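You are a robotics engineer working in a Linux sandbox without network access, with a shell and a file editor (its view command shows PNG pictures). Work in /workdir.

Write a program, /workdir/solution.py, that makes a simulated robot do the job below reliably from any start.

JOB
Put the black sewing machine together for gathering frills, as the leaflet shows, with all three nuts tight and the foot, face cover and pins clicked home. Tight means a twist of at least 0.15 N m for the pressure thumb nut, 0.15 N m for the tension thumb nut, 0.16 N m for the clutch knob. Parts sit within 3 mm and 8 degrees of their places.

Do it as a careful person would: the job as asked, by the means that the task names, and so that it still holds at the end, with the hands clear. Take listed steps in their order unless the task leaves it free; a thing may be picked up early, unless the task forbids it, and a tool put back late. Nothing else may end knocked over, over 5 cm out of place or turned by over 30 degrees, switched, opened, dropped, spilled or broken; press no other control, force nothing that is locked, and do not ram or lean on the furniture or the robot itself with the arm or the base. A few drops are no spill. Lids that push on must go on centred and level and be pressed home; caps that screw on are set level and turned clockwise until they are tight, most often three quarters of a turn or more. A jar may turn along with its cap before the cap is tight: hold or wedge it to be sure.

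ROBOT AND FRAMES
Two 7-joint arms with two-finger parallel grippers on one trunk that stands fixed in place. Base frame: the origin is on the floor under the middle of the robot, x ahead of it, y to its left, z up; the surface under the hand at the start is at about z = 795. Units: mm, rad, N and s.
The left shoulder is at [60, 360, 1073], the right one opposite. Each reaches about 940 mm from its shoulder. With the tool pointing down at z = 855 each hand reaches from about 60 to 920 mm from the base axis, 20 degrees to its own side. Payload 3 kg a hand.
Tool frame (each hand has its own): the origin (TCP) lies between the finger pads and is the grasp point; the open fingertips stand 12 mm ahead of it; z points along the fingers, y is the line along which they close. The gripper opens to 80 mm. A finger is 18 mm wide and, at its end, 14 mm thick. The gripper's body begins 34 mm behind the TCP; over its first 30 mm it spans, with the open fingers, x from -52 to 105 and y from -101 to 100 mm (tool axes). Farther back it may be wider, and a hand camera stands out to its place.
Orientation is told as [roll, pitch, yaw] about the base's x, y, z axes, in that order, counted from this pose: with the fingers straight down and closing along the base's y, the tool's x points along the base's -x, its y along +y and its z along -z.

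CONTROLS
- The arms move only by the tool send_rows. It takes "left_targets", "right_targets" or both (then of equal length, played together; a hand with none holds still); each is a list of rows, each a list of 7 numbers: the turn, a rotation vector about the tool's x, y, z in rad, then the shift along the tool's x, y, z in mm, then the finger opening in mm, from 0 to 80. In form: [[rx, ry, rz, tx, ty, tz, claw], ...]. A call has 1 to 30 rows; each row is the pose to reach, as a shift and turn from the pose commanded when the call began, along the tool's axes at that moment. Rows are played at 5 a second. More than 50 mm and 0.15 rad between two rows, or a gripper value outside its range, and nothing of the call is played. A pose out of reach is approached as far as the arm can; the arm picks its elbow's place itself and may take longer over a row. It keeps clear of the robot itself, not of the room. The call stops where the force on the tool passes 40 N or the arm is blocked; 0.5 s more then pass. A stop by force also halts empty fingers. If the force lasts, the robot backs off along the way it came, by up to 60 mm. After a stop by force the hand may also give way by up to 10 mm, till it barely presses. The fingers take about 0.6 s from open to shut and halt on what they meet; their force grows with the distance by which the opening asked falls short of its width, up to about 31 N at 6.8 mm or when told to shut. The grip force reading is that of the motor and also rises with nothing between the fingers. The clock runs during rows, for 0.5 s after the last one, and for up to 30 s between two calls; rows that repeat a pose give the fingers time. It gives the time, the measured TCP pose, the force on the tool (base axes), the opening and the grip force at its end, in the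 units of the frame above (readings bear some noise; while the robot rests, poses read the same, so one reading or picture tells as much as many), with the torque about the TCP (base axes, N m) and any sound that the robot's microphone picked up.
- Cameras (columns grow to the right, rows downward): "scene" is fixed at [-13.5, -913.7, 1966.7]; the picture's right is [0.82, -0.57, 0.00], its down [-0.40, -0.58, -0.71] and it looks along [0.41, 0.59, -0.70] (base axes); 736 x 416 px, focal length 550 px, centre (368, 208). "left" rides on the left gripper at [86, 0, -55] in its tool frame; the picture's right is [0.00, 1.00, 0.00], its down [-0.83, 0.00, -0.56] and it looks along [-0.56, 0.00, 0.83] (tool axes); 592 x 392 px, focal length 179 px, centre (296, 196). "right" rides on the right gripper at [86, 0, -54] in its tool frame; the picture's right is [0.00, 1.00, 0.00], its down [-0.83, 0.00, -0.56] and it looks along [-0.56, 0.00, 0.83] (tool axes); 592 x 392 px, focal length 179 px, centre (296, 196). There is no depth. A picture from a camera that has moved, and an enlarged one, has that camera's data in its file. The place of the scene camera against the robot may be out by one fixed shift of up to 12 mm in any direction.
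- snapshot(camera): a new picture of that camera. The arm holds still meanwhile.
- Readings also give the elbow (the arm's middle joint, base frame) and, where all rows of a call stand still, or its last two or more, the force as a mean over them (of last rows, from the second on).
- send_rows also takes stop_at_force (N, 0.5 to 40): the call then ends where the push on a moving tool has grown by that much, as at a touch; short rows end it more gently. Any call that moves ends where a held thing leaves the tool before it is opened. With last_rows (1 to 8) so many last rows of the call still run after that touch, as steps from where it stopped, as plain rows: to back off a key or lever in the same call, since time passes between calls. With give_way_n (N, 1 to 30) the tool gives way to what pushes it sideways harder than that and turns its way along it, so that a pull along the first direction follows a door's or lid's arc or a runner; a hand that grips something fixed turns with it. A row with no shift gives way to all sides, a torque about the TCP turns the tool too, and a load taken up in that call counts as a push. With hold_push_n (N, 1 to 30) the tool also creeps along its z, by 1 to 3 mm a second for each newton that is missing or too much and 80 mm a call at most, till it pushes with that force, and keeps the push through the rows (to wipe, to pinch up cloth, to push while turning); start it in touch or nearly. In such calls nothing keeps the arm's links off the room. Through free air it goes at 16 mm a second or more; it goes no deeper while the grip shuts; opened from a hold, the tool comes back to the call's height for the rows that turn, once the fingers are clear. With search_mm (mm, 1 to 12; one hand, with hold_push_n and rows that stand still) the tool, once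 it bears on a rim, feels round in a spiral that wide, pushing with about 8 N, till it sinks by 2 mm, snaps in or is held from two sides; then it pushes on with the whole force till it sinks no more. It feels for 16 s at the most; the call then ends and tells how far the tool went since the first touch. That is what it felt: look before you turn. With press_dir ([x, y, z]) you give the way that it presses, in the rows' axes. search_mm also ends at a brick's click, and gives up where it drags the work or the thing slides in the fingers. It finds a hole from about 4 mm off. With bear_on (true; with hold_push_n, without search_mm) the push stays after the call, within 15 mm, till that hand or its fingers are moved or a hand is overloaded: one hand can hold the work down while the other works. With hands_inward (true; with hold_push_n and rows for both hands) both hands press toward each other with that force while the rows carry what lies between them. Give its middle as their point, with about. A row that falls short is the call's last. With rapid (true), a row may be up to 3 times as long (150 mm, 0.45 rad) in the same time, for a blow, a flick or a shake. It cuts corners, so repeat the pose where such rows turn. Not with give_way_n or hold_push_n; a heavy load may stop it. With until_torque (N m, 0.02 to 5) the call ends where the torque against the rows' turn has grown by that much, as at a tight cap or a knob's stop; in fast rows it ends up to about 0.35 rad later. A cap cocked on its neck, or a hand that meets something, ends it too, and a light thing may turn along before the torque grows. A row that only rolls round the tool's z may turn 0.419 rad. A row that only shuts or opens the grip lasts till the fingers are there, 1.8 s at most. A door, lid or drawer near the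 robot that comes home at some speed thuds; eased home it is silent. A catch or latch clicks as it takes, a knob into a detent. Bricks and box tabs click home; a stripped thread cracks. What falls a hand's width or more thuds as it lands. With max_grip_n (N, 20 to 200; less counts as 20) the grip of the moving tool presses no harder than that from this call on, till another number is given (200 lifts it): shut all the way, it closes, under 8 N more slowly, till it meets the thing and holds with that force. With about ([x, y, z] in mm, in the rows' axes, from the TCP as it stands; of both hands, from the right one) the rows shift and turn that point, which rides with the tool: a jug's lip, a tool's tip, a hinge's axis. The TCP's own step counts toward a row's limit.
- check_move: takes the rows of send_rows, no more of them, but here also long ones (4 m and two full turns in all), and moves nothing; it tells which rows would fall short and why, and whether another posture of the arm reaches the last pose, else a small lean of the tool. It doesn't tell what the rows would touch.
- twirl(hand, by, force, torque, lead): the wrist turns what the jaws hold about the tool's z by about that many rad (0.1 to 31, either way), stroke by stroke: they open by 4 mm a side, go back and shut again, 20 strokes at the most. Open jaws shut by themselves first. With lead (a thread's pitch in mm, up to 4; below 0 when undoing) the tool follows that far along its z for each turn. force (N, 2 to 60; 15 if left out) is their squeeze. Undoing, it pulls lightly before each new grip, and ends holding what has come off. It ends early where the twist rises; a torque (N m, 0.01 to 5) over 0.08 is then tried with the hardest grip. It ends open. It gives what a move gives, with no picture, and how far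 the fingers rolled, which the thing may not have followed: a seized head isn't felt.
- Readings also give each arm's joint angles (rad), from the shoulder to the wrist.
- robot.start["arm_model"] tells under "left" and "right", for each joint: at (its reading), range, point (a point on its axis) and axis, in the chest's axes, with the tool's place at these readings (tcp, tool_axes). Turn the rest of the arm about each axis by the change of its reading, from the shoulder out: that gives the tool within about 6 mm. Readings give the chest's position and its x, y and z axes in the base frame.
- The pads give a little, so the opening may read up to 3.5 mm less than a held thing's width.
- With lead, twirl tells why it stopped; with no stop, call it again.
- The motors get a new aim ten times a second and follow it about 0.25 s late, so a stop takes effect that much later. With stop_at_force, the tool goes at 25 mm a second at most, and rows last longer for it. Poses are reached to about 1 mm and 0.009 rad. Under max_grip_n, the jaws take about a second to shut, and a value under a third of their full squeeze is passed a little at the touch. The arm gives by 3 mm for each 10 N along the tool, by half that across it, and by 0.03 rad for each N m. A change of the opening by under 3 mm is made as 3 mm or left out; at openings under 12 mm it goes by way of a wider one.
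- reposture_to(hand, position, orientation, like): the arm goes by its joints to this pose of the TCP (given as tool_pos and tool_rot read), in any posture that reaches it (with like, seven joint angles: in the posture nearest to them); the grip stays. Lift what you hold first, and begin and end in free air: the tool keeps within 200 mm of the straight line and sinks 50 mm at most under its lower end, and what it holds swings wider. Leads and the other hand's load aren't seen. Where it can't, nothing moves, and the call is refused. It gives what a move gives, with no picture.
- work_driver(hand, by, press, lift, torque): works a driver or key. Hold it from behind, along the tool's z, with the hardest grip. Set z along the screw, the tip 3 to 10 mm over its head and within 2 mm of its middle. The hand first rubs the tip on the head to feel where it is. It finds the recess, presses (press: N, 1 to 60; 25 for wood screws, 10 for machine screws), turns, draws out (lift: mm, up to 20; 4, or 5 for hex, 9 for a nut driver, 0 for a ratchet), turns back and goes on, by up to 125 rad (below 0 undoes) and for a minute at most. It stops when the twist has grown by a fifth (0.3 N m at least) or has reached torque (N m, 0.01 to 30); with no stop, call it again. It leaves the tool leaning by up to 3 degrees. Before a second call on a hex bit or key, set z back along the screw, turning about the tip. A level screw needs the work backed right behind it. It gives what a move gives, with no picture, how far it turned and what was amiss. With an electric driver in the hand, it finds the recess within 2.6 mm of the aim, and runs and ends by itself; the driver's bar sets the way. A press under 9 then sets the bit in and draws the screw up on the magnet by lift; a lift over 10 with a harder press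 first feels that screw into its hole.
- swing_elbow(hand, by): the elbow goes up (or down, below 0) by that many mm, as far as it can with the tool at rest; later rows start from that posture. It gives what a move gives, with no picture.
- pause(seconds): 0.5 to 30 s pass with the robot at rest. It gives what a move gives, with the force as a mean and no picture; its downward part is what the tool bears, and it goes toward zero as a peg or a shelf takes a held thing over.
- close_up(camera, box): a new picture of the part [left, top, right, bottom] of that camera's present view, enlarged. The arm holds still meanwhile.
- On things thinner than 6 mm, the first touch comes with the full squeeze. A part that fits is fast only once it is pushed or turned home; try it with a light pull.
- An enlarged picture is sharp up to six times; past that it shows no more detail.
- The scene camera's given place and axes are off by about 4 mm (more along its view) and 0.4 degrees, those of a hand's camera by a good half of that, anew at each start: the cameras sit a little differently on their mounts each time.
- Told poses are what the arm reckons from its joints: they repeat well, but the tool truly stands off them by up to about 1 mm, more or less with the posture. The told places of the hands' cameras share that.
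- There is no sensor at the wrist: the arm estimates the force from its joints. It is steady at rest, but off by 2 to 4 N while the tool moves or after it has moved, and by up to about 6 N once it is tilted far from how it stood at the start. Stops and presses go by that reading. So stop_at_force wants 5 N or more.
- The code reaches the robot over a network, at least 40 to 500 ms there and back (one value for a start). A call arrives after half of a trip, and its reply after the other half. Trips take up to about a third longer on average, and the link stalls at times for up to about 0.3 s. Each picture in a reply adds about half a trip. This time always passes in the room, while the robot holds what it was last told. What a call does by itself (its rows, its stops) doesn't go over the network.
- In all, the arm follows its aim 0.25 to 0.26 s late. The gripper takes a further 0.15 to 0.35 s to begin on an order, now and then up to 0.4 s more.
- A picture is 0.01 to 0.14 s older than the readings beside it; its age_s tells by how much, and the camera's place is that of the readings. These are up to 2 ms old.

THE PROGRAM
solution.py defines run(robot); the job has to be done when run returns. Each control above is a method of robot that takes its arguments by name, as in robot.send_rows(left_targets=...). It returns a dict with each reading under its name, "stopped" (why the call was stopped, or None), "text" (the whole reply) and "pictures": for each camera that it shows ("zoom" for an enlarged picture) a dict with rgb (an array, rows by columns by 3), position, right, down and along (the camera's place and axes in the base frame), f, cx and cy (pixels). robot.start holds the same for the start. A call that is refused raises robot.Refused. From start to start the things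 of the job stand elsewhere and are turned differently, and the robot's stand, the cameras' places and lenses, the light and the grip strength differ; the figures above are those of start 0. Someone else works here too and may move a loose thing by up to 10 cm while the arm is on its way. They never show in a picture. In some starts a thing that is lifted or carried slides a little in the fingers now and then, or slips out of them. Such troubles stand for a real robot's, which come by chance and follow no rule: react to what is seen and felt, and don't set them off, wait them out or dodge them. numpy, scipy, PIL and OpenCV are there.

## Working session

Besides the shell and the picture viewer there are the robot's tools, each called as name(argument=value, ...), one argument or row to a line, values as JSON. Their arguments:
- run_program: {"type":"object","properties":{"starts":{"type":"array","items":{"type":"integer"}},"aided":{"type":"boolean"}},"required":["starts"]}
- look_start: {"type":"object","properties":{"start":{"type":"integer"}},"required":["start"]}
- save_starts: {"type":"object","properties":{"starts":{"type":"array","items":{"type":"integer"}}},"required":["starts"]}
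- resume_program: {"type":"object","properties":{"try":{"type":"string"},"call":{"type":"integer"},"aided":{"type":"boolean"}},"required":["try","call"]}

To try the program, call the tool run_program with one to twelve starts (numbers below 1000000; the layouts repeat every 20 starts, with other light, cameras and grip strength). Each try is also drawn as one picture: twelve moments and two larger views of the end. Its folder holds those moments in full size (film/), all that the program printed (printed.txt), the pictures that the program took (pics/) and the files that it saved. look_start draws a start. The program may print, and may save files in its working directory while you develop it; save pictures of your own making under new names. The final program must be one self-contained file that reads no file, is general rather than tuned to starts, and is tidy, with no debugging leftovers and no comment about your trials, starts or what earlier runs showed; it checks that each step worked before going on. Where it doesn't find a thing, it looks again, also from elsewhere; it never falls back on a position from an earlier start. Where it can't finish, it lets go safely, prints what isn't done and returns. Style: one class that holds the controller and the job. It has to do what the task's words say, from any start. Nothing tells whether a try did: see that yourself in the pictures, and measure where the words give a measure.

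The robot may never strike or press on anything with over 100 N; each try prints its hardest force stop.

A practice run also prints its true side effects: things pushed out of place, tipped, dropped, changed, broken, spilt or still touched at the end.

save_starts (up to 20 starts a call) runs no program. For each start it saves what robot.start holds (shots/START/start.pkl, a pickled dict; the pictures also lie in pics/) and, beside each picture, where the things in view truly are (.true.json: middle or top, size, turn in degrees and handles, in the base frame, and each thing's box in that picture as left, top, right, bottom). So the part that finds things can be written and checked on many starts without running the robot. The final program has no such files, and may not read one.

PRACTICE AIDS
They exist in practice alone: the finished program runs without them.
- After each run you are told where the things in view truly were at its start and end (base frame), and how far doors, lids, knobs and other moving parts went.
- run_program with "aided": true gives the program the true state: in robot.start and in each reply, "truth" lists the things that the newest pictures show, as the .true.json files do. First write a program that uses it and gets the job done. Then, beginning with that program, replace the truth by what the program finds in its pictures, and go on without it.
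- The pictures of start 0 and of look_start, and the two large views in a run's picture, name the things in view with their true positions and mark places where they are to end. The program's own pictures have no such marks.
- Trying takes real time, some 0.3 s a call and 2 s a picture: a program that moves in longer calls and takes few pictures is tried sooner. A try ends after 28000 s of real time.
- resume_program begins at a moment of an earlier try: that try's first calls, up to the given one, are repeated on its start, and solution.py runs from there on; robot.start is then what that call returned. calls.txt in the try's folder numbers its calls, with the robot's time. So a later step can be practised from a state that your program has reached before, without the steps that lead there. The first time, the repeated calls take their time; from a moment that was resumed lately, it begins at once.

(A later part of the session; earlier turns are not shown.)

```bash
cd /workdir; cat src/d_eyes.py src/e_parts.py
```

```text
    # ---------------------------------------------------------------- seeing

    def shoot(self, hand, point, span):
        """An enlarged picture that is so many mm high round the point."""
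        whole = self.robot.start["pictures"][hand]
        middle = np.array([whole["cx"], whole["cy"]])
        local = apply(inv(self.eye(hand)), point)
        half = middle * np.clip(whole["f"] * span / 2 / local[2] / middle[1], 1 / 6, 1)
        centre = np.clip(middle + whole["f"] * local[:2] / local[2], half, 2 * middle - half)
        zoom = self.robot.close_up(camera=hand, box=[*map(float, centre - half), *map(float, centre + half)])
        zoom = zoom["pictures"]["zoom"]
        view = dict(hand=hand, rgb=np.asarray(zoom["rgb"], np.float32), told=camera_pose(zoom), f=zoom["f"],
                    screws=self.screws(hand), centre=np.array([zoom["cx"], zoom["cy"]]) - 0.5)
        return dict(self.corrected(view), point=point, span=span, change=np.ones(view["rgb"].shape[:2], np.float32))

    def corrected(self, view):
        hand = view["hand"]
        return dict(view, pose=twist(self.bias[hand] @ view["screws"]) @ view["told"] @ self.mount[hand])

    def eye(self, hand):
        return self.tool(hand) @ self.lens[hand] @ self.mount[hand]

    def face(self, hand, point, offsets, rolls=range(0, 360, 45)):
        """Brings the camera to the first of these offsets from the point that it can take, looking at it."""
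        for offset in offsets:
            along = -unit(offset)
            right = unit(np.cross(along, X + Z))
            camera = shift(*np.add(point, offset))
            camera[:3, :3] = np.c_[right, np.cross(along, right), along]
            ways = [[camera @ turn(Z, roll) @ turn(X, -15) @ inv(self.lens[hand])] for roll in rolls]
            cost, _, q = self.choose(hand, ways, need=20)
            if cost < 8 and self.travel(hand, q):
                return True
        return False

    @staticmethod
    def gilding(points, middles):
        """1 where these points of the bed lie on one of the diamonds, else 0."""
        x, y = np.moveaxis(np.abs(points[..., None, :2] - middles[:, :2]), -1, 0)
        return ((np.abs(x + y - 5.1) < 1.7) | (np.hypot(x, y - 8.1) < 1.6)).any(-1).astype(np.float32)

    def match_bed(self, views):
        """The machine's pose that best fits the black bed's front edge and its diamonds, and the score."""
        origin = shift(-80, 0, 0)
        points = plane(origin, (40, 210), 2)
        off_bed = (points[..., 0] < -89) | (np.abs(points[..., 1]) > 180)
        pattern = cv2.GaussianBlur(0.6 * off_bed + 1.5 * self.gilding(points, DIAMONDS), (0, 0), 0.8)
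        best = 0, None
        for yaw in range(-10, 11):
            frame = shift(460, 150, BED_HEIGHT) @ turn(Z, yaw)
            points = plane(frame, (260, 620), 2)
            seen = np.fmax.reduce([yellowness(sample(view, points)) for view in views])
            seen = np.nan_to_num(seen, nan=np.nanmean(seen) / 2)
            match = cv2.matchTemplate(seen, pattern.astype(np.float32), cv2.TM_CCOEFF_NORMED)
            if match.max() > best[0]:
                corner = np.unravel_index(match.argmax(), match.shape)
                frame[:3, 3] = points[tuple(np.add(corner, np.array(pattern.shape) // 2))]
                best = match.max(), frame @ inv(origin)
        return best

    def find_diamonds(self, view):
        """The diamonds that the view shows, as their places on the bed and their pixels."""
        middle = shift(0, 48, 0)
        rows = cv2.GaussianBlur(self.gilding(plane(middle, (80, 140), 1), DIAMONDS), (0, 0), 1)
        seen = np.nan_to_num(np.clip(yellowness(sample(view, plane(self.machine @ middle, (104, 164), 1))), 0, 80))
        match = cv2.matchTemplate(seen - cv2.blur(seen, (15, 15)), rows, cv2.TM_CCORR)
        match *= 1 - (plane(np.eye(4), (24, 24), 1) ** 2).sum(-1) / 1000
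        bed = self.machine @ shift(*np.subtract(np.unravel_index(match.argmax(), match.shape), 24))
        mark = cv2.GaussianBlur(self.gilding(plane(np.eye(4), (8, 8), 1 / 3), np.zeros((1, 3))), (0, 0), 1.5)
        found = []
        for diamond in DIAMONDS:
            seen = yellowness(sample(view, plane(bed @ shift(*diamond), (14, 14), 1 / 3)))
            if not seen.std() > 4:
                continue
            match = cv2.matchTemplate(seen, mark, cv2.TM_CCOEFF_NORMED)
            i, j = np.unravel_index(match.argmax(), match.shape)
            if match[i, j] > 0.78 and 0 < min(i, j) and max(i, j) < len(match) - 1:
                peak = [k + (a - c) / (2 * (a - 2 * b + c)) for k, (a, b, c) in
                        ((i, match[i - 1:i + 2, j]), (j, match[i, j - 1:j + 2]))]
                offset = np.r_[(np.array(peak) - len(match) // 2) / 3, 0]
                found.append([*diamond, *project(view, apply(bed, diamond + offset))])
        return np.array(found)

    def adjust(self, sightings):
        """Fits the machine's pose, the cameras' seats and the joints' zeros to the diamonds seen.

        Gives how far each sighting then misses.
        """
        guess = self.machine
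        scatter = np.tile(np.repeat([0.004, 2.0, 0.0012], (3, 3, 7)), 2)

        def misses(x):
            self.machine = guess @ twist([0, 0, *x[:4]])
            for hand, own in zip(HANDS, x[4:].reshape(2, 13)):
                self.mount[hand], self.bias[hand] = twist(own[:6]), own[6:]
            out = []
            for view, found in sightings:
                view, points = self.corrected(view), apply(self.machine, found[:, :3])
                out.append((project(view, points) - found[:, 3:]) * apply(inv(view["pose"]), points)[:, 2:] / view["f"])
            return out

        def weighted(x):
            return np.concatenate([x[4:] / scatter, [(guess[2, 3] + x[3] - BED_HEIGHT) / 2]]
                                  + [miss.ravel() / 0.06 / np.sqrt(len(miss)) for miss in misses(x)])

        fit = least_squares(weighted, np.zeros(30), loss="soft_l1", x_scale="jac")
        return np.array([np.median(np.linalg.norm(miss, axis=1)) for miss in misses(fit.x)])

    def find_machine(self):
        """Finds the machine roughly, from high above."""
        self.fixed["unknown"] = [box((200, 1500), (-1500, 1500), (0, 1045))]
        views = []
        for x, y in ((480, -30), (480, 330), (400, 150), (600, 450), (600, 150), (600, -150)):
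            hand = HANDS[y < 200]
            if self.face(hand, (x, y, BED_HEIGHT), [(-40, 0, 520), (-120, 0, 480)]):
                views.append(self.shoot(hand, (x, y, BED_HEIGHT), 560))
            if len(views) > 1:
                score, self.machine = self.match_bed(views)
                if score > 0.5:
                    break
        else:
            raise RuntimeError("the machine was not found")
        del self.fixed["unknown"]
        self.fixed["leaflet"] = [box((70, 460), (-690, -70), (TABLE, 210), self.machine)]
        self.set_furniture()

    def set_furniture(self):
        self.fixed["machine"] = [box(*spans, self.machine) for spans in MACHINE]
        self.fixed["room"] = [box(*spans, self.machine) for spans in ROOM]

    def calibrate(self):
        """Looks at the bed's diamonds from many sides with each hand, and fits machine and hands to them."""
        sightings = []
        for hand, side in (("left", 1), ("right", -1)):
            looks = [((-30, 0, 250), (0, 180)), ((-70, 30 * side, 250), (90, -90)), ((-130, 0, 270), (180, 135, 225)),
                     ((-170, 0, 150), range(0, 360, 45)), ((-70, 170 * side, 160), range(0, 360, 45)),
                     ((70, 150, 280) if side > 0 else (60, -40, 370), (0, 90, 180, 270))]
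            for offset, rolls in looks:
                point = apply(self.machine, (-71 + 50 * (offset[0] > 0), 48, 0))
                if self.face(hand, point, [offset, np.multiply(offset, 1.3)], rolls):
                    first = all(view["hand"] != hand for view, _ in sightings)
                    view = self.shoot(hand, point, 280 if first else 190)
                    found = self.find_diamonds(view)
                    if len(found) > 4:
                        sightings.append((view, found))
                        misses = self.adjust(sightings)
                        if misses.max() > 1.5:
                            sightings.pop(misses.argmax())
        if len(sightings) < 3:
            raise RuntimeError("the machine's bed is not seen well enough")
        self.adjust(sightings)
        self.doubt = {hand: max(0, 4 - sum(view["hand"] == hand for view, _ in sightings)) for hand in HANDS}
        self.set_furniture()

    def find_leaflet(self):
        """Finds the leaflet, which stands in the arms' way, by its white margin."""
        point = apply(self.machine, (200, -420, 40))
        if self.face("right", point, [(-260, 0, 430), (-330, 0, 400), (-330, 120, 400)]):
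            score, pose = self.match_leaflet([self.shoot("right", point, 700)])
            if score > 0.3:
                self.fixed["leaflet"] = [box((0, 40), (-216, 216), (0, 308), pose @ LEAFLET_SLOPE),
                                         box((130, 300), (-216, 216), (0, 200), pose)]

    def match_leaflet(self, views):
        edges = outline([(305, -213), (0, -213), (0, 213), (305, 213), (305, -213)], 0, 30)
        inside, outside = (apply(LEAFLET_SLOPE @ turn(Y, -90), edges[:, :3] + k * edges[:, 3:]) for k in (4, -8))
        papers = [self.tint(cv2.blur(view["rgb"], (3, 3)), "steel") * np.minimum(1, view["rgb"][..., 1] / 120)
                  for view in views]
        pose = self.machine @ shift(190, -390, TABLE)
        for step in (6, 1.5):
            places = plane(pose, (25 * step, 30 * step), step).reshape(-1, 1, 3)
            tries = []
            for yaw in np.arange(-20, 21) * step / 3:
                spin = pose[:3, :3] @ turn(Z, yaw)[:3, :3]
                score = sum(np.nan_to_num(sample(view, places + inside @ spin.T, paper)
                                          - sample(view, places + outside @ spin.T, paper)).mean(1)
                            for view, paper in zip(views, papers))
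                tries.append((score.max(), score.argmax(), yaw))
            score, place, yaw = max(tries)
            pose = pose @ turn(Z, yaw)
            pose[:3, 3] = places[place, 0]
        return score, pose

    @staticmethod
    def blotch(view, pose):
        """How many mm a pixel of the view covers at the pose."""
        return np.linalg.norm(pose[:3, 3] - view["pose"][:3, 3]) / view["f"]

    def scan(self, view, kind, frame, half):
        """The places within so far of the frame's origin where the view looks most like a part of this kind."""
        model, lying = KINDS[kind], "around" in KINDS[kind]
        level = (model["face"] if lying else model["edges"][0])[0, 2]
        reach = np.hypot(*model["size"][:2]) + 9 * lying
        step = max(0.5, 0.9 * self.blotch(view, frame), reach / 60)
        points = plane(frame @ shift(z=level), np.add(half, reach + step), step)
        border = round(reach / step) + 1
        rows, columns = np.array(points.shape[:2]) - 2 * border

        def mean(image, places, weights=None):
            """For each place of the part, the mean of the image at these points of it."""
            corners = np.round(apply(spin, places[:, :3])[:, :2] / step).astype(int) + border
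            weights = np.ones(len(places), np.float32) if weights is None else weights
            return sum(image[i:i + rows, j:j + columns] * w for (i, j), w in zip(corners, weights)).real / len(places)

        if lying:
            odd = np.nan_to_num(sample(view, points, self.oddness(view, frame)))
        else:
            edges, seen = np.vstack([e for e in model["edges"] if abs(e[0, 2] - level) < 2]), sample(view, points)
            gx, gy = (np.nan_to_num(cv2.Sobel(vivid(seen), cv2.CV_32F, *d)) for d in ((0, 1), (1, 0)))
            field = ((gx + 1j * gy) ** 2).sum(2) / ((gx ** 2 + gy ** 2).sum(2) + 25)
            tint = np.nan_to_num(self.tint(seen, model["colour"]) * sample(view, points, view["change"])).astype(np.float32)
        period = model.get("period", 0)
        best, best_yaw = np.zeros((rows, columns), np.float32), np.zeros((rows, columns))
        for yaw in np.arange(0, period or 1, np.clip(150 * step / reach, 5 * lying, 10) if period else 1):
            spin = turn(Z, yaw)
            if lying:
                score = mean(odd, model["face"][::2]) - mean(odd, model["around"][::2])
            else:
                across = (apply(spin, edges[:, 3:]) @ (1, -1j, 0)).astype(np.complex64)
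                score = mean(field, edges, across ** 2) * (0.3 + 0.7 * mean(tint, model["face"][::2]))
            best_yaw[score > best] = yaw
            best = np.maximum(best, score)
        peaks = np.argwhere((best == ndimage.maximum_filter(best, int(20 / step))) & (best > (0.45 if lying else 0.15)))
        peaks = sorted(map(tuple, peaks), key=lambda peak: -best[peak])
        return [(best[peak], frame @ shift(*(np.array(peak) - (rows // 2, columns // 2)) * step) @ turn(Z, best_yaw[peak]))
                for peak in peaks[:40 if lying else 16 if "of" in model else 6]]

    def on_bed(self, pose):
        return pose[2, 3] > self.machine[2, 3] - 20

    def oddness(self, view, pose):
        """From 0 to 1, how much each pixel stands out from the ground at the pose: new, and on the table not wood."""
        if self.on_bed(pose):
            return view["change"]
        hue = -np.diff(np.log(cv2.GaussianBlur(view["rgb"], (0, 0), max(0.5, 0.7 / self.blotch(view, pose))) + 10), axis=2)
        wood = np.median(hue[hue.sum(2) >= min(0.45, hue.sum(2).max())], axis=0)
        return np.clip(np.linalg.norm((hue - wood) / np.float32((0.16, 0.3)), axis=2) - 0.25, 0, view["change"])

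    @staticmethod
    def tint(rgb, colour):
        """From 0 to 1, how well these pixels fit the colour."""
        red, green, blue = np.moveaxis(rgb + 8, -1, 0)
        grey = np.clip((blue / red - 0.62) / 0.16, 0, 1)
        if colour == "brass":
            yellow = np.clip((green - blue) / red / 0.15 - 1.6, 0, 1) * np.clip((green / red - 0.62) / 0.1, 0, 1)
            return np.maximum(yellow, np.clip((green - 230) / 20, 0, 1))
        if colour == "red":
            return np.clip((0.68 - green / red) / 0.08, 0, 1) * np.clip((blue / green - 0.75) / 0.1, 0, 1)
        return grey * np.clip((200 - green) / 40, 0, 1) if colour == "black" else grey

    def contrasts(self, view, kind, poses):
        """The change of colour across and along each of the part's edge points, for each of the poses."""
        edges, reach, out = np.vstack(KINDS[kind]["edges"]), max(0.3, self.blotch(view, poses[0])), []
        for way in (edges[:, 3:], np.cross(Z, edges[:, 3:])):
            a, b = (vivid(sample(view, spread(poses, edges[:, :3] + side * way))) for side in (-reach, reach))
            out.append(np.nan_to_num(((a - b) ** 2).sum(2)))
        return out

    def likeness(self, view, kind, poses):
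        """For each of the poses, how well the part fits the view, up to 1."""
        model, poses = KINDS[kind], np.reshape(poses, (-1, 4, 4))
        if "around" in model:
            odd = self.oddness(view, poses[0])
            face, around = (np.nan_to_num(sample(view, spread(poses, model[points][:, :3]), odd), nan=unseen).mean(1)
                            for points, unseen in (("face", 0), ("around", 1)))
            return face - around
        across, along = self.contrasts(view, kind, poses)
        return ((across - along) / (across + along + 1.2)).mean(1)

    def settle(self, view, kind, pose):
        """The pose nearby at which the part fits the view best, and how well, from 0 to 1."""
        model = KINDS[kind]
        swing = 1 / max(model["size"][:2])
        freedoms = [np.r_[0, 0, 0, X], np.r_[0, 0, 0, Y]] + [np.r_[swing * Z, 0, 0, 0]] * ("period" in model)
        steps = np.stack(np.meshgrid(*[(0, -1, 1, -2, 2)] * len(freedoms)), -1).reshape(-1, len(freedoms)) @ freedoms
        for size in np.array([1, 1, 0.5, 0.25, 0.1]) * max(0.8 if "around" in model else 0.4, self.blotch(view, pose)):
            poses = pose @ np.array([twist(step * size) for step in steps])
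            if "around" in model:
                pose = poses[self.likeness(view, kind, poses).argmax()]
            else:
                across, along = self.contrasts(view, kind, poses)
                pose = poses[(across ** 0.25 - 0.5 * along ** 0.25).sum(1).argmax()]
        if "around" in model:
            return 0.8 * self.likeness(view, kind, pose)[0], pose
        tint = np.nan_to_num(self.tint(sample(view, spread([pose], model["face"][:, :3])), model["colour"]))
        return self.likeness(view, kind, pose)[0] * (0.3 + 0.7 * tint.mean()), pose

    def ground(self, kind, point):
        """The frame at about the point in which a part of this kind would stand: on the bed, tray or table."""
        x, y, z = apply(inv(self.machine), point)
        if z > -20:
            return self.machine @ shift(x, y, 0)
        on_stand = "tray" in KINDS[kind]
        on_tray = on_stand if self.tray is None else (np.abs(apply(inv(self.tray), point)[:2]) < (95, 57)).all()
        return self.machine @ shift(x, y, TABLE + on_tray * (TRAY_HEIGHT if on_stand else TRAY_FLOOR))

    def in_sight(self, view, pose):
        """Whether the place is on the table, with nothing fixed or fitted between it and the camera."""
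        x, y, _ = apply(inv(self.machine), pose[:3, 3])
        ray = np.linspace(pose[:3, 3] + 8 * Z, view["pose"][:3, 3], 60)
        return TABLE_FRONT < x and y > -690 and self.box_gap(ray[None], 0, self.obstacles([*self.loose(), "tray"]))[0] > 4

    def identify(self, view, point, kinds):
        """The part, of one of these kinds, that the view shows at the point. Clear edges count more than a patch."""
        found = [(0, dict(score=0))]
        for kind in kinds:
            for _, pose in self.scan(view, kind, self.ground(kind, point), (14, 14))[:1]:
                score, pose = self.settle(view, kind, pose)
                weight = 1.5 if kind == "wheel" else 1.3 if score > 0.58 and "edges" in KINDS[kind] else 1
                found.append((-weight * score, dict(kind=kind, pose=pose, score=score)))
        return min(found, key=cheapest)[1]

    def loose(self):
        return {name: part for name, part in self.parts.items() if name not in self.done}

    def known(self, point):
        """The name of the loose part that is known to stand at the point."""
        return next((name for name, part in self.loose().items()
                     if self.box_gap(np.r_[point[:2], part["pose"][2, 3] + 1][None, None], 0, [self.part_box(part)]) < 3), None)

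    def note(self, part):
        """Enters a sighting, unless there are better ones of its place or kind, or it is faint and has failed twice."""
        kind, place = part["kind"], part["pose"][:3, 3]
        rival = self.known(place)
        if rival and self.parts[rival]["score"] > part["score"] - 0.3 * (self.parts[rival]["kind"] == "wheel"):
            return
        failures = sum(false["kind"] == kind and np.linalg.norm(false["pose"][:3, 3] - place) < 10 for false in self.refuted)
        if failures > (5 if part["score"] > 0.7 else 1):
            return
        self.parts.pop(rival, None)
        names = [name for name in NAMES if NAMES[name] == KINDS[kind].get("of", kind) and name not in self.done]
        name = min(names, key=lambda name: self.parts[name]["score"] if name in self.parts else 0, default=None)
        former = self.parts.get(name, dict(kind=kind, score=0))
        if name and former["score"] < part["score"] and ("of" in KINDS[former["kind"]] or "of" not in KINDS[kind]):
            self.parts[name] = part

    def examine(self, view, lost=None):
        """Looks closely at all in this view of the table that may be a part.

        A lost part is also looked for on the bed and lying on its side. That counts less where no earlier view shows
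        it to be new, and so does a mere patch on the bed, which mirrors things.
        """
        kinds, zooms, seen = LOOSE + (toppled(lost) if lost else []), [], []
        own = [kind for kind in kinds if lost and KINDS[kind].get("of", kind) == NAMES[lost]]
        fields = [(kind, self.ground(kind, view["point"]), (0.7 * view["span"],) * 2) for kind in kinds]
        fields += [(kind, self.machine, (85, 176)) for kind in own]
        hints = [(score + (kind == "wheel" and score > 0.4), pose) for kind, frame, half in fields
                 for score, pose in self.scan(view, kind, frame, half) if score > 0.3 and self.in_sight(view, pose)]
        for _, pose in sorted(hints, key=lambda hint: -hint[0]):
            place, name = pose[:3, 3], self.known(pose[:3, 3])
            if name and self.parts[name]["score"] > 0.6 or any(np.linalg.norm(place - p) < 18 for p in seen):
                continue
            seen.append(place)
            zoom = next((z for z in zooms if (np.abs(project(z, place) - z["rgb"].shape[1::-1] * np.array(0.5)) < 90).all()), None)
            if zoom is None:
                zoom = self.shoot(view["hand"], place, 170)
                zoom["change"] = np.nan_to_num(sample(view, rays(zoom), view["change"]), nan=1)
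                zooms.append(zoom)
            part = self.identify(zoom, place, own if self.on_bed(pose) else kinds)
            if part["score"] > 0.42 and self.in_sight(view, part["pose"]) and not (lost and self.over_seat(lost, part["pose"])):
                model = KINDS[part["kind"]]
                doubt = 0.2 * (view["change"].all() and (self.on_bed(pose) or "of" in model))
                if part["score"] > 0.42 + doubt:
                    self.note(dict(part, score=part["score"] - doubt - 0.15 * (self.on_bed(pose) and "around" in model)))

    def over_seat(self, name, pose):
        """Whether the part, at this pose, is on its seat or right before it."""
        x, y, z = apply(inv(self.seat(name)), pose[:3, 3])
        return np.hypot(x, y) < 20 and -20 < z < STEPS[name]["meets"] + 60

    def look_over(self, hand, point, height=430, slant=0, lost=None):
        """Looks down on the table round the point and enters the parts in the map; gives the view, if it gets one."""
        toward = unit(np.r_[self.arms[hand]["point"][0, :2] - point[:2], 0])
        if not self.face(hand, point, [height * Z + toward * (slant + d) for d in (0, 50, 100, 150, -slant)]):
            return None
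        view = dict(self.shoot(hand, point, height), posture=self.trail[hand][-1])
        self.examine(view, lost)
        return view

    def survey(self):
        """Maps the parts, and keeps the views, with the parts blotted out, to tell later what is new."""
        views = [self.look_over(hand, apply(self.machine, (x, y, TABLE)))
                 for k, (hand, x, y) in enumerate(SURVEY + SECOND_SURVEY)
                 if k < len(SURVEY) or any(name not in self.parts for name in NAMES if NAMES[name] != "pin")]
        self.overviews = [view for view in views if view]
        for view in self.overviews:
            for pose, half in map(self.part_box, self.parts.values()):
                radius = (np.linalg.norm(half) + 4) / self.blotch(view, pose)
                cv2.circle(view["rgb"], np.clip(project(view, pose[:3, 3]), -999, 9999).astype(int), int(radius), (0, 0, 255), -1)
        self.place_tray()

    def look_round(self, name):
        """Takes the survey's views again, beginning where the part was last, till it is among what is new in one.

        A faint sighting counts only after some more looks have shown nothing better.
        """
        last = self.last_seen.get(name, self.machine)[:3, 3]
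        for k, before in enumerate(sorted(self.overviews, key=lambda view: np.linalg.norm(view["point"] - last))):
            if self.travel(before["hand"], before["posture"]):
                view = self.shoot(before["hand"], before["point"], before["span"])
                self.examine(dict(view, change=change(view, before)), name)
            if name in self.parts and self.parts[name]["score"] > 0.66 - 0.05 * k:
                break
        self.place_tray()

    def place_tray(self):
        """Places the tray, and the pins that stand in it, by the felts and the washer."""
        if not all(name in self.parts for name in ("felt 1", "felt 2")):
            return
        a, b = (self.parts[name]["pose"][:3, 3] for name in ("felt 1", "felt 2"))
        if abs(np.linalg.norm(a - b) - 55) > 4:
            return
        ahead = self.parts["washer"]["pose"][:3, 3] - a if self.tray is None and "washer" in self.parts else None
        ahead = -Y if ahead is None and self.tray is None else self.tray[:3, 0] if ahead is None else ahead
        x, y, _ = (a - b) * np.sign((a - b) @ ahead)
        self.tray = shift(*(a + b) / 2) @ turn(Z, np.degrees(np.arctan2(y, x))) @ shift(37.5, -30, 0)
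        self.fixed["tray"] = [box((-95, 95), (-57, 57), (-TRAY_HEIGHT, -6), self.tray)]
        self.fixed["cups"] = [box((x - 8, x + 8), (22, 38), (-6, 20), self.tray) for x in (35, 71)]
        for name, x in (("pin 1", 35), ("pin 2", 71)):
            if name not in self.taken:
                self.parts[name] = placed("pin", self.tray @ shift(x, 30, -7))
```

```bash
cd /workdir; cat src/f_plan.py src/h_job.py
```

```text
    # ---------------------------------------------------------------- choosing how to carry a part

    @staticmethod
    def width(name, hold):
        """How wide the part is between the fingers, across it or from end to end."""
        return KINDS[NAMES[name]]["size"][2] if abs(hold[2, 1]) > 0.7 else STEPS[name]["width"]

    def open_width(self, name, hold):
        return self.width(name, hold) + 14

    def seat(self, name):
        return self.machine @ STEPS[name]["seat"]

    def plan_pick(self, hand, name, hold, spot=None):
        """How the hand gets this hold on the part, where it is or at the spot: cost, way and posture."""
        part = spot or self.parts[name]
        pose, grip = part["pose"], upright(part) @ hold
        if grip[2, 2] > (-0.45 if "of" in KINDS[part["kind"]] else -0.3):
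            return np.inf, None, None
        turns = range(0, 360, KINDS[part["kind"]].get("period", 30 if grip[2, 2] < -0.99 else 15))
        from_front = part["kind"] == "foot" and grip[2, 2] > -0.54
        back = pose @ shift(-45, 0, 45) @ inv(pose) if from_front else shift(z=HOVER)
        ways = [[back @ pose @ turn(Z, angle) @ grip, pose @ turn(Z, angle) @ grip] for angle in turns]
        skip = [name, "room", "tray"] + (["machine"] if self.on_bed(pose) else [])
        with self.supposing(**{name: part}):
            return self.choose(hand, ways, self.open_width(name, hold), skip)

    def plan_fit(self, hand, name, hold):
        """How the hand takes the part to its seat with this hold: cost, way and posture."""
        step, seat, ways = STEPS[name], self.seat(name), []
        for roll in step.get("rolls", ALL_ROUND):
            home = seat @ shift(z=step.get("ends", 0)) @ turn(Z, roll) @ hold
            if name == "foot":
                ways.append([seat @ shift(*offset) @ hold for offset in ((-70, 0, 22), (-45, 0, 0), (-5, 0, 0))])
            else:
                stroke = [home @ turn(Z, angle) for angle in (85, 170)] * step.get("screw", False)
                ways.append([shift(*seat[:3, 2] * (step["meets"] + 22 - step.get("ends", 0))) @ home, home, *stroke])
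        with self.supposing(**{name: None}):
            return self.choose(hand, ways, step["width"] + 6, ["machine", *self.done], need=0)

    def takers(self, name, holds=None):
        """The hands and holds that can take the part to its seat, each with its cost, the best first."""
        takers = [(self.plan_fit(hand, name, hold)[0] + self.doubt[hand], hand, hold)
                  for hand in HANDS for hold in holds or STEPS[name]["grasps"]]
        return ranked(takers)[:4]

    def givers(self, name):
        """The hands and holds that can take the standing part away from where it is, the best first."""
        tip, givers = KINDS[NAMES[name]]["tip"], []
        for leans in ((0,), (15, -15), (30, -30), (45, -45), (-55,)):
            holds = [grasp(tip + 9 * np.sin(np.radians(abs(lean))) * (tip < 9), lean) for lean in leans]
            if name == "cover":
                holds = [turn(Z, angle) @ hold for hold in holds for angle in range(0, 180, 30)]
            if name in ("plate", "foot") and leans[0]:
                holds += [shift(z=tip) @ turn(X, side) @ shift(z=-tip) @ hold for hold in holds for side in (-10, 10)]
            givers += [(self.plan_pick(hand, name, hold)[0] + self.doubt[hand] + abs(leans[0]) / 30, hand, hold)
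                       for hand in HANDS for hold in holds]
            if min(givers, key=cheapest)[0] < 7 and (leans[0] or name != "foot"):
                break
        if min(givers, key=cheapest)[0] > 12:
            givers += [(self.plan_pick(hand, name, hold)[0] + 3, hand, hold)
                       for hand in HANDS for hold in self.awkward_holds(hand, name)]
        return ranked(givers)

    def awkward_holds(self, hand, name):
        """Breeds holds that lean every way, each with a posture, till hand and arm have the most room."""
        model, pose, half = KINDS[NAMES[name]], self.parts[name]["pose"], STEPS[name]["width"] / 2
        height, lowest = model["size"][2], model["tip"] if name in ("plate", "cover", "wheel") else 0.5
        low, high = self.arms[hand]["limits"]
        bounds = np.array([(0, -70, -21, 0), (360, 45, 21, 6)])
        genes = np.c_[self.random.uniform(*bounds, (1500, 4)), self.seeds(1500) + (0, 1, 0, -1, 0, 0, 0)]
        for scatter in 0.85 ** np.arange(20):
            yaw, lean, side, rise = np.clip(genes[:, :4], *bounds).T
            yaw = np.round(yaw / 180) * 180 if name in ("plate", "foot") else yaw
            across, along = np.sin(np.radians(np.abs((side, lean))))
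            tip = np.maximum((half + 13) * across + 7 * along + lowest, height - 18) + rise
            holds = np.array([shift(z=z) for z in tip])
            holds[:, :3, :3] = Rotation.from_euler("ZXY", np.c_[yaw, side, -lean], degrees=True).as_matrix()
            holds = holds @ grasp(0)
            tools = pose @ holds
            q, good = self.solve(hand, tools, genes[:, 4:], 12)
            merit = np.min([3 * self.box_gap(*self.hand_balls(hand, tools, fingers=False), self.obstacles()),
                            3 * self.box_gap(*self.hand_balls(hand, tools, 2 * half + 14), self.obstacles([name, "room", "tray"])),
                            self.gap(hand, q, with_hand=False), 2 * self.slack(hand, tools) + 2,
                            200 * np.minimum(q - low, high - q).min(1) - 12, 10 * (height - tip - half * across) - 18,
                            np.where(good, 25 - abs(side) / 3, -50)], axis=0)
            best = np.argsort(-merit)[:40]
            genes = np.c_[yaw, lean, side, rise, q][best]
            noise = self.random.normal(0, (15, 8, 4, 1, *[0.3] * 7), (280, 11))
            genes = np.r_[genes, np.tile(genes, (7, 1)) + scatter * noise]
        best = best[merit[best] > 0][::10]
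        self.found[hand] += list(q[best])
        return holds[best]

    def free_spots(self, name, kind):
        """Where the part, standing or lying as this kind, has room, the middle between the arms first."""
        places = plane(self.machine @ shift(0, -60, TABLE), (225, 500), 25).reshape(-1, 3)
        radius = np.hypot(*KINDS[kind]["size"][:2])
        keep_free = [box(*spans, self.machine) for spans in WORKING_ROOM]
        room = self.box_gap(places[:, None] + 5 * Z, radius, self.obstacles([name, "room"]) + keep_free)
        cost = np.linalg.norm(places[:, :2] - (430, 0), axis=1) + 6 * np.maximum(0, 70 - room)
        cost[(room < 25) | (apply(inv(self.machine), places)[:, 0] < radius - 230)] = np.inf
        for place in self.shunned:
            cost[np.linalg.norm(places - place, axis=1) < radius + 50] = np.inf
        spots = []
        for k in np.argsort(cost)[:np.isfinite(cost).sum()]:
            if len(spots) < 10 and all(np.linalg.norm(places[k] - spot) > 60 for spot in spots):
                spots.append(places[k])
        poses = [shift(*spot) @ turn(Z, yaw) for spot in spots for yaw in range(0, KINDS[kind].get("period", 1), 45)]
        return [placed(kind, pose) for pose in [self.machine @ spot for spot in BED_SPOTS] * (kind == "foot") + poses]

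    def parking_spot(self, hand):
        """A free spot at which the hand can put down what it holds, standing if that can be."""
        name, hold = self.held[hand]
        for kind in [NAMES[name]] + toppled(name):
            best = np.inf, None
            for spot in self.free_spots(name, kind):
                best = min(best, (self.plan_pick(hand, name, hold, spot)[0], spot), key=cheapest)
                if best[0] < 4:
                    break
            if best[1]:
                return best[1]
        raise RuntimeError("there is no room to put it down")

    def plan_relay(self, name, kind, takers, givers, limit=np.inf):
        """The hand, hold and spot by which the part gets to where one of the takers can have it as this kind."""
        best = limit, None
        for spot in self.free_spots(name, kind) if takers and givers else []:
            onward = min(fit + self.plan_pick(hand, name, hold, spot)[0] for fit, hand, hold in takers)
            for cost, hand, hold in givers[:8]:
                if cost + onward < best[0]:
                    there = self.plan_pick(hand, name, hold, spot)[0] / 2
                    best = min(best, (cost + there + onward, (hand, hold, spot)), key=cheapest)
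            if best[1] and best[0] < givers[0][0] + takers[0][0] + 8:
                break
        return best[1]

    def plan_direct(self, name, takers):
        """The cost of the best way straight to the seat, and its hand and hold."""
        return min(((fit + self.plan_pick(hand, name, hold)[0], (hand, hold, None)) for fit, hand, hold in takers),
                   key=cheapest, default=(np.inf, None))

    def plan_standing(self, name):
        """The hand and hold that take the part on, and the spot where it is to be taken anew, if it must be."""
        takers = self.takers(name)
        cost, direct = self.plan_direct(name, takers)
        awkward = takers and cost > takers[0][0] + 7
        return awkward and self.plan_relay(name, NAMES[name], takers, self.givers(name), cost) or cost < np.inf and direct

    def plan_toppled(self, name):
        """The same for a part that lies. A pin goes straight to its socket; the others are stood up first."""
        part = self.parts[name]
        kind, tip, back = part["kind"], KINDS[part["kind"]]["tip"], inv(upright(part))
        holds = [back @ turn(Z, yaw) @ grasp(max(tip, 0.5 + 9 * np.sin(np.radians(abs(lean)))), lean)
                 for yaw in (0, 90, 180, 270) for lean in ((0,) if kind == "lying pin" else (30, 18, 0, -20, -42, -52))]
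        givers = ranked((self.plan_pick(hand, name, hold)[0] + self.doubt[hand], hand, hold) for hand in HANDS for hold in holds)
        if kind == "lying pin":
            takers = self.takers(name, [shift(z=16) @ hold for hold in holds[::2]])
            cost, plan = self.plan_direct(name, takers)
            plan = cost < 16 and plan
        else:
            takers = self.takers(name) + [(6, hand, grasp(KINDS[NAMES[name]]["tip"])) for hand in HANDS]
            plan = self.plan_relay(name, NAMES[name], takers, [giver for giver in givers if giver[2][2, 2] < -0.55], 30)
            takers = [(0, hand, hold) for hand in HANDS for hold in holds if hold[2, 2] < -0.7]
        return plan or self.plan_relay(name, kind, takers, givers)

    def plan(self, name):
        return self.plan_toppled(name) if self.parts[name]["kind"] in toppled(name) else self.plan_standing(name)

    def blocker(self, name):
        """The loose part close by without which the hands could get at this one."""
        apart = {neighbour: np.linalg.norm((part["pose"] - self.parts[name]["pose"])[:3, 3])
                 for neighbour, part in self.loose().items() if neighbour != name and part["kind"] in LOOSE}
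        for neighbour in sorted(apart, key=apart.get)[:2]:
            with self.supposing(**{neighbour: None}):
                if apart[neighbour] < 140 and self.plan(name):
                    return neighbour
        return None

    def troublesome(self, name):
        """Whether the part stands in the hands' way to the foot's seat, or will be hard to get at later."""
        if name == "foot":
            return False
        hold, seat = STEPS["foot"]["grasps"][0], self.seat("foot")
        balls = self.hand_balls("left", [seat @ shift(x, 0, 0) @ hold for x in (-45, -25, -5)], 20, load=False)
        if self.box_gap(*balls, [self.part_box(self.parts[name])]).min() < 8:
            return True
        earlier = list(STEPS)[:list(STEPS).index(name)]
        with self.supposing(**{step: placed(NAMES[step], self.seat(step)) for step in earlier}):
            later = self.givers(name)
        return not later or later[0][0] > 7 and self.givers(name)[0][0] < later[0][0] - 2

    # ---------------------------------------------------------------- the job

    def search(self, name):
        """Looks for a part that is not in the map: among what is new, on its seat, a pin in its cup, then everywhere."""
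        last = self.last_seen.get(name)
        self.look_round(name)
        if name in self.parts and self.parts[name]["score"] > 0.55:
            return
        if last is not None and self.over_seat(name, last):
            self.resume(name)
        elif name not in self.parts and (self.taken.get(name) or {}).get("kind") == "pin":
            self.parts[name], self.taken[name] = self.taken[name], None
        elif name not in self.parts:
            self.search_everywhere(name, last)

    def search_everywhere(self, name, last):
        places = [apply(self.machine, (x, y, TABLE)) for _, x, y in SECOND_SURVEY + SURVEY]
        if last is not None:
            last = np.r_[last[:2, 3], places[0][2]]
            places = [last] + sorted(places, key=lambda place: np.linalg.norm(place - last))
        for height, slant, scatter in ((430, 0, 0), (300, 150, 60)):
            for k, place in enumerate(places + self.random.normal(0, (scatter, scatter, 0), (len(places), 3))):
                self.look_over(HANDS[bool(place[1] < 40)], place, height, slant, name)
                self.place_tray()
                if name in self.parts and self.parts[name]["score"] > 0.6 - 0.04 * k:
                    return
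        raise LookupError(f"the {name} was not found")

    def advance(self, name):
        """Does the next thing that the part needs."""
        if self.held:
            holder = next(iter(self.held))
            self.put_down(holder, self.parking_spot(holder))
        elif name not in self.parts:
            self.search(name)
        elif plan := self.plan(name):
            hand, hold, spot = plan
            self.pick(hand, name, hold)
            if spot:
                self.put_down(hand, spot)
            else:
                self.fit(hand, self.approach(hand, name, hold))
        elif not ((neighbour := self.blocker(name)) and self.make_room(neighbour)):
            self.lose(name)
            raise RuntimeError("no arm can take it to its seat")

    def make_room(self, name):
        """Moves a part that would be in the way, or hard to get at, to a better place; tells whether it could."""
        with self.supposing(**dict.fromkeys(self.loose())):
            takers = self.takers(name)
        self.shunned.append(self.parts[name]["pose"][:3, 3])
        relay = self.plan_relay(name, NAMES[name], takers, self.givers(name))
        if relay:
            self.pick(relay[0], name, relay[1])
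            self.put_down(relay[0], relay[2])
        return bool(relay)

    def attempt(self, action, *arguments):
        """Tells whether the action went through."""
        try:
            action(*arguments)
        except (RuntimeError, ValueError, self.robot.Refused) as trouble:
            print(*arguments, "-", trouble)
            return False
        return True

    def assemble(self):
        for action in (self.find_machine, self.calibrate, self.find_leaflet, self.survey):
            if not any(self.attempt(action) for _ in range(3)):
                raise LookupError("the machine and its parts could not be surveyed")
        for name in STEPS:
            if name in self.parts and not self.held and self.troublesome(name):
                self.attempt(self.make_room, name)
        for name in STEPS:
            for _ in range(30):
                if name not in self.done:
                    self.attempt(self.advance, name)
            if name not in self.done:
                raise LookupError(f"the {name} could not be fitted")

    def clear_hand(self, hand):
        """Puts down what the hand holds, or lets go of it where it is stuck, and takes the arm away."""
        if hand in self.held and not any(self.attempt(self.advance, self.held[hand][0]) for _ in range(3) if hand in self.held):
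            if hand in self.held:
                self.release(hand, None, -self.tool(hand)[:3, 2])
        self.withdraw(hand)
        self.park(hand)

    def work(self):
        try:
            self.assemble()
        except LookupError as failure:
            print("Giving up:", failure)
        for hand in sorted(HANDS, key=lambda hand: hand not in self.held):
            any(self.attempt(self.clear_hand, hand) for _ in range(3))
        left = [name for name in STEPS if name not in self.done]
        print("Not done: " + ", ".join(left) if left else "The machine is put together.")


def run(robot):
    SewingMachineJob(robot).work()
```

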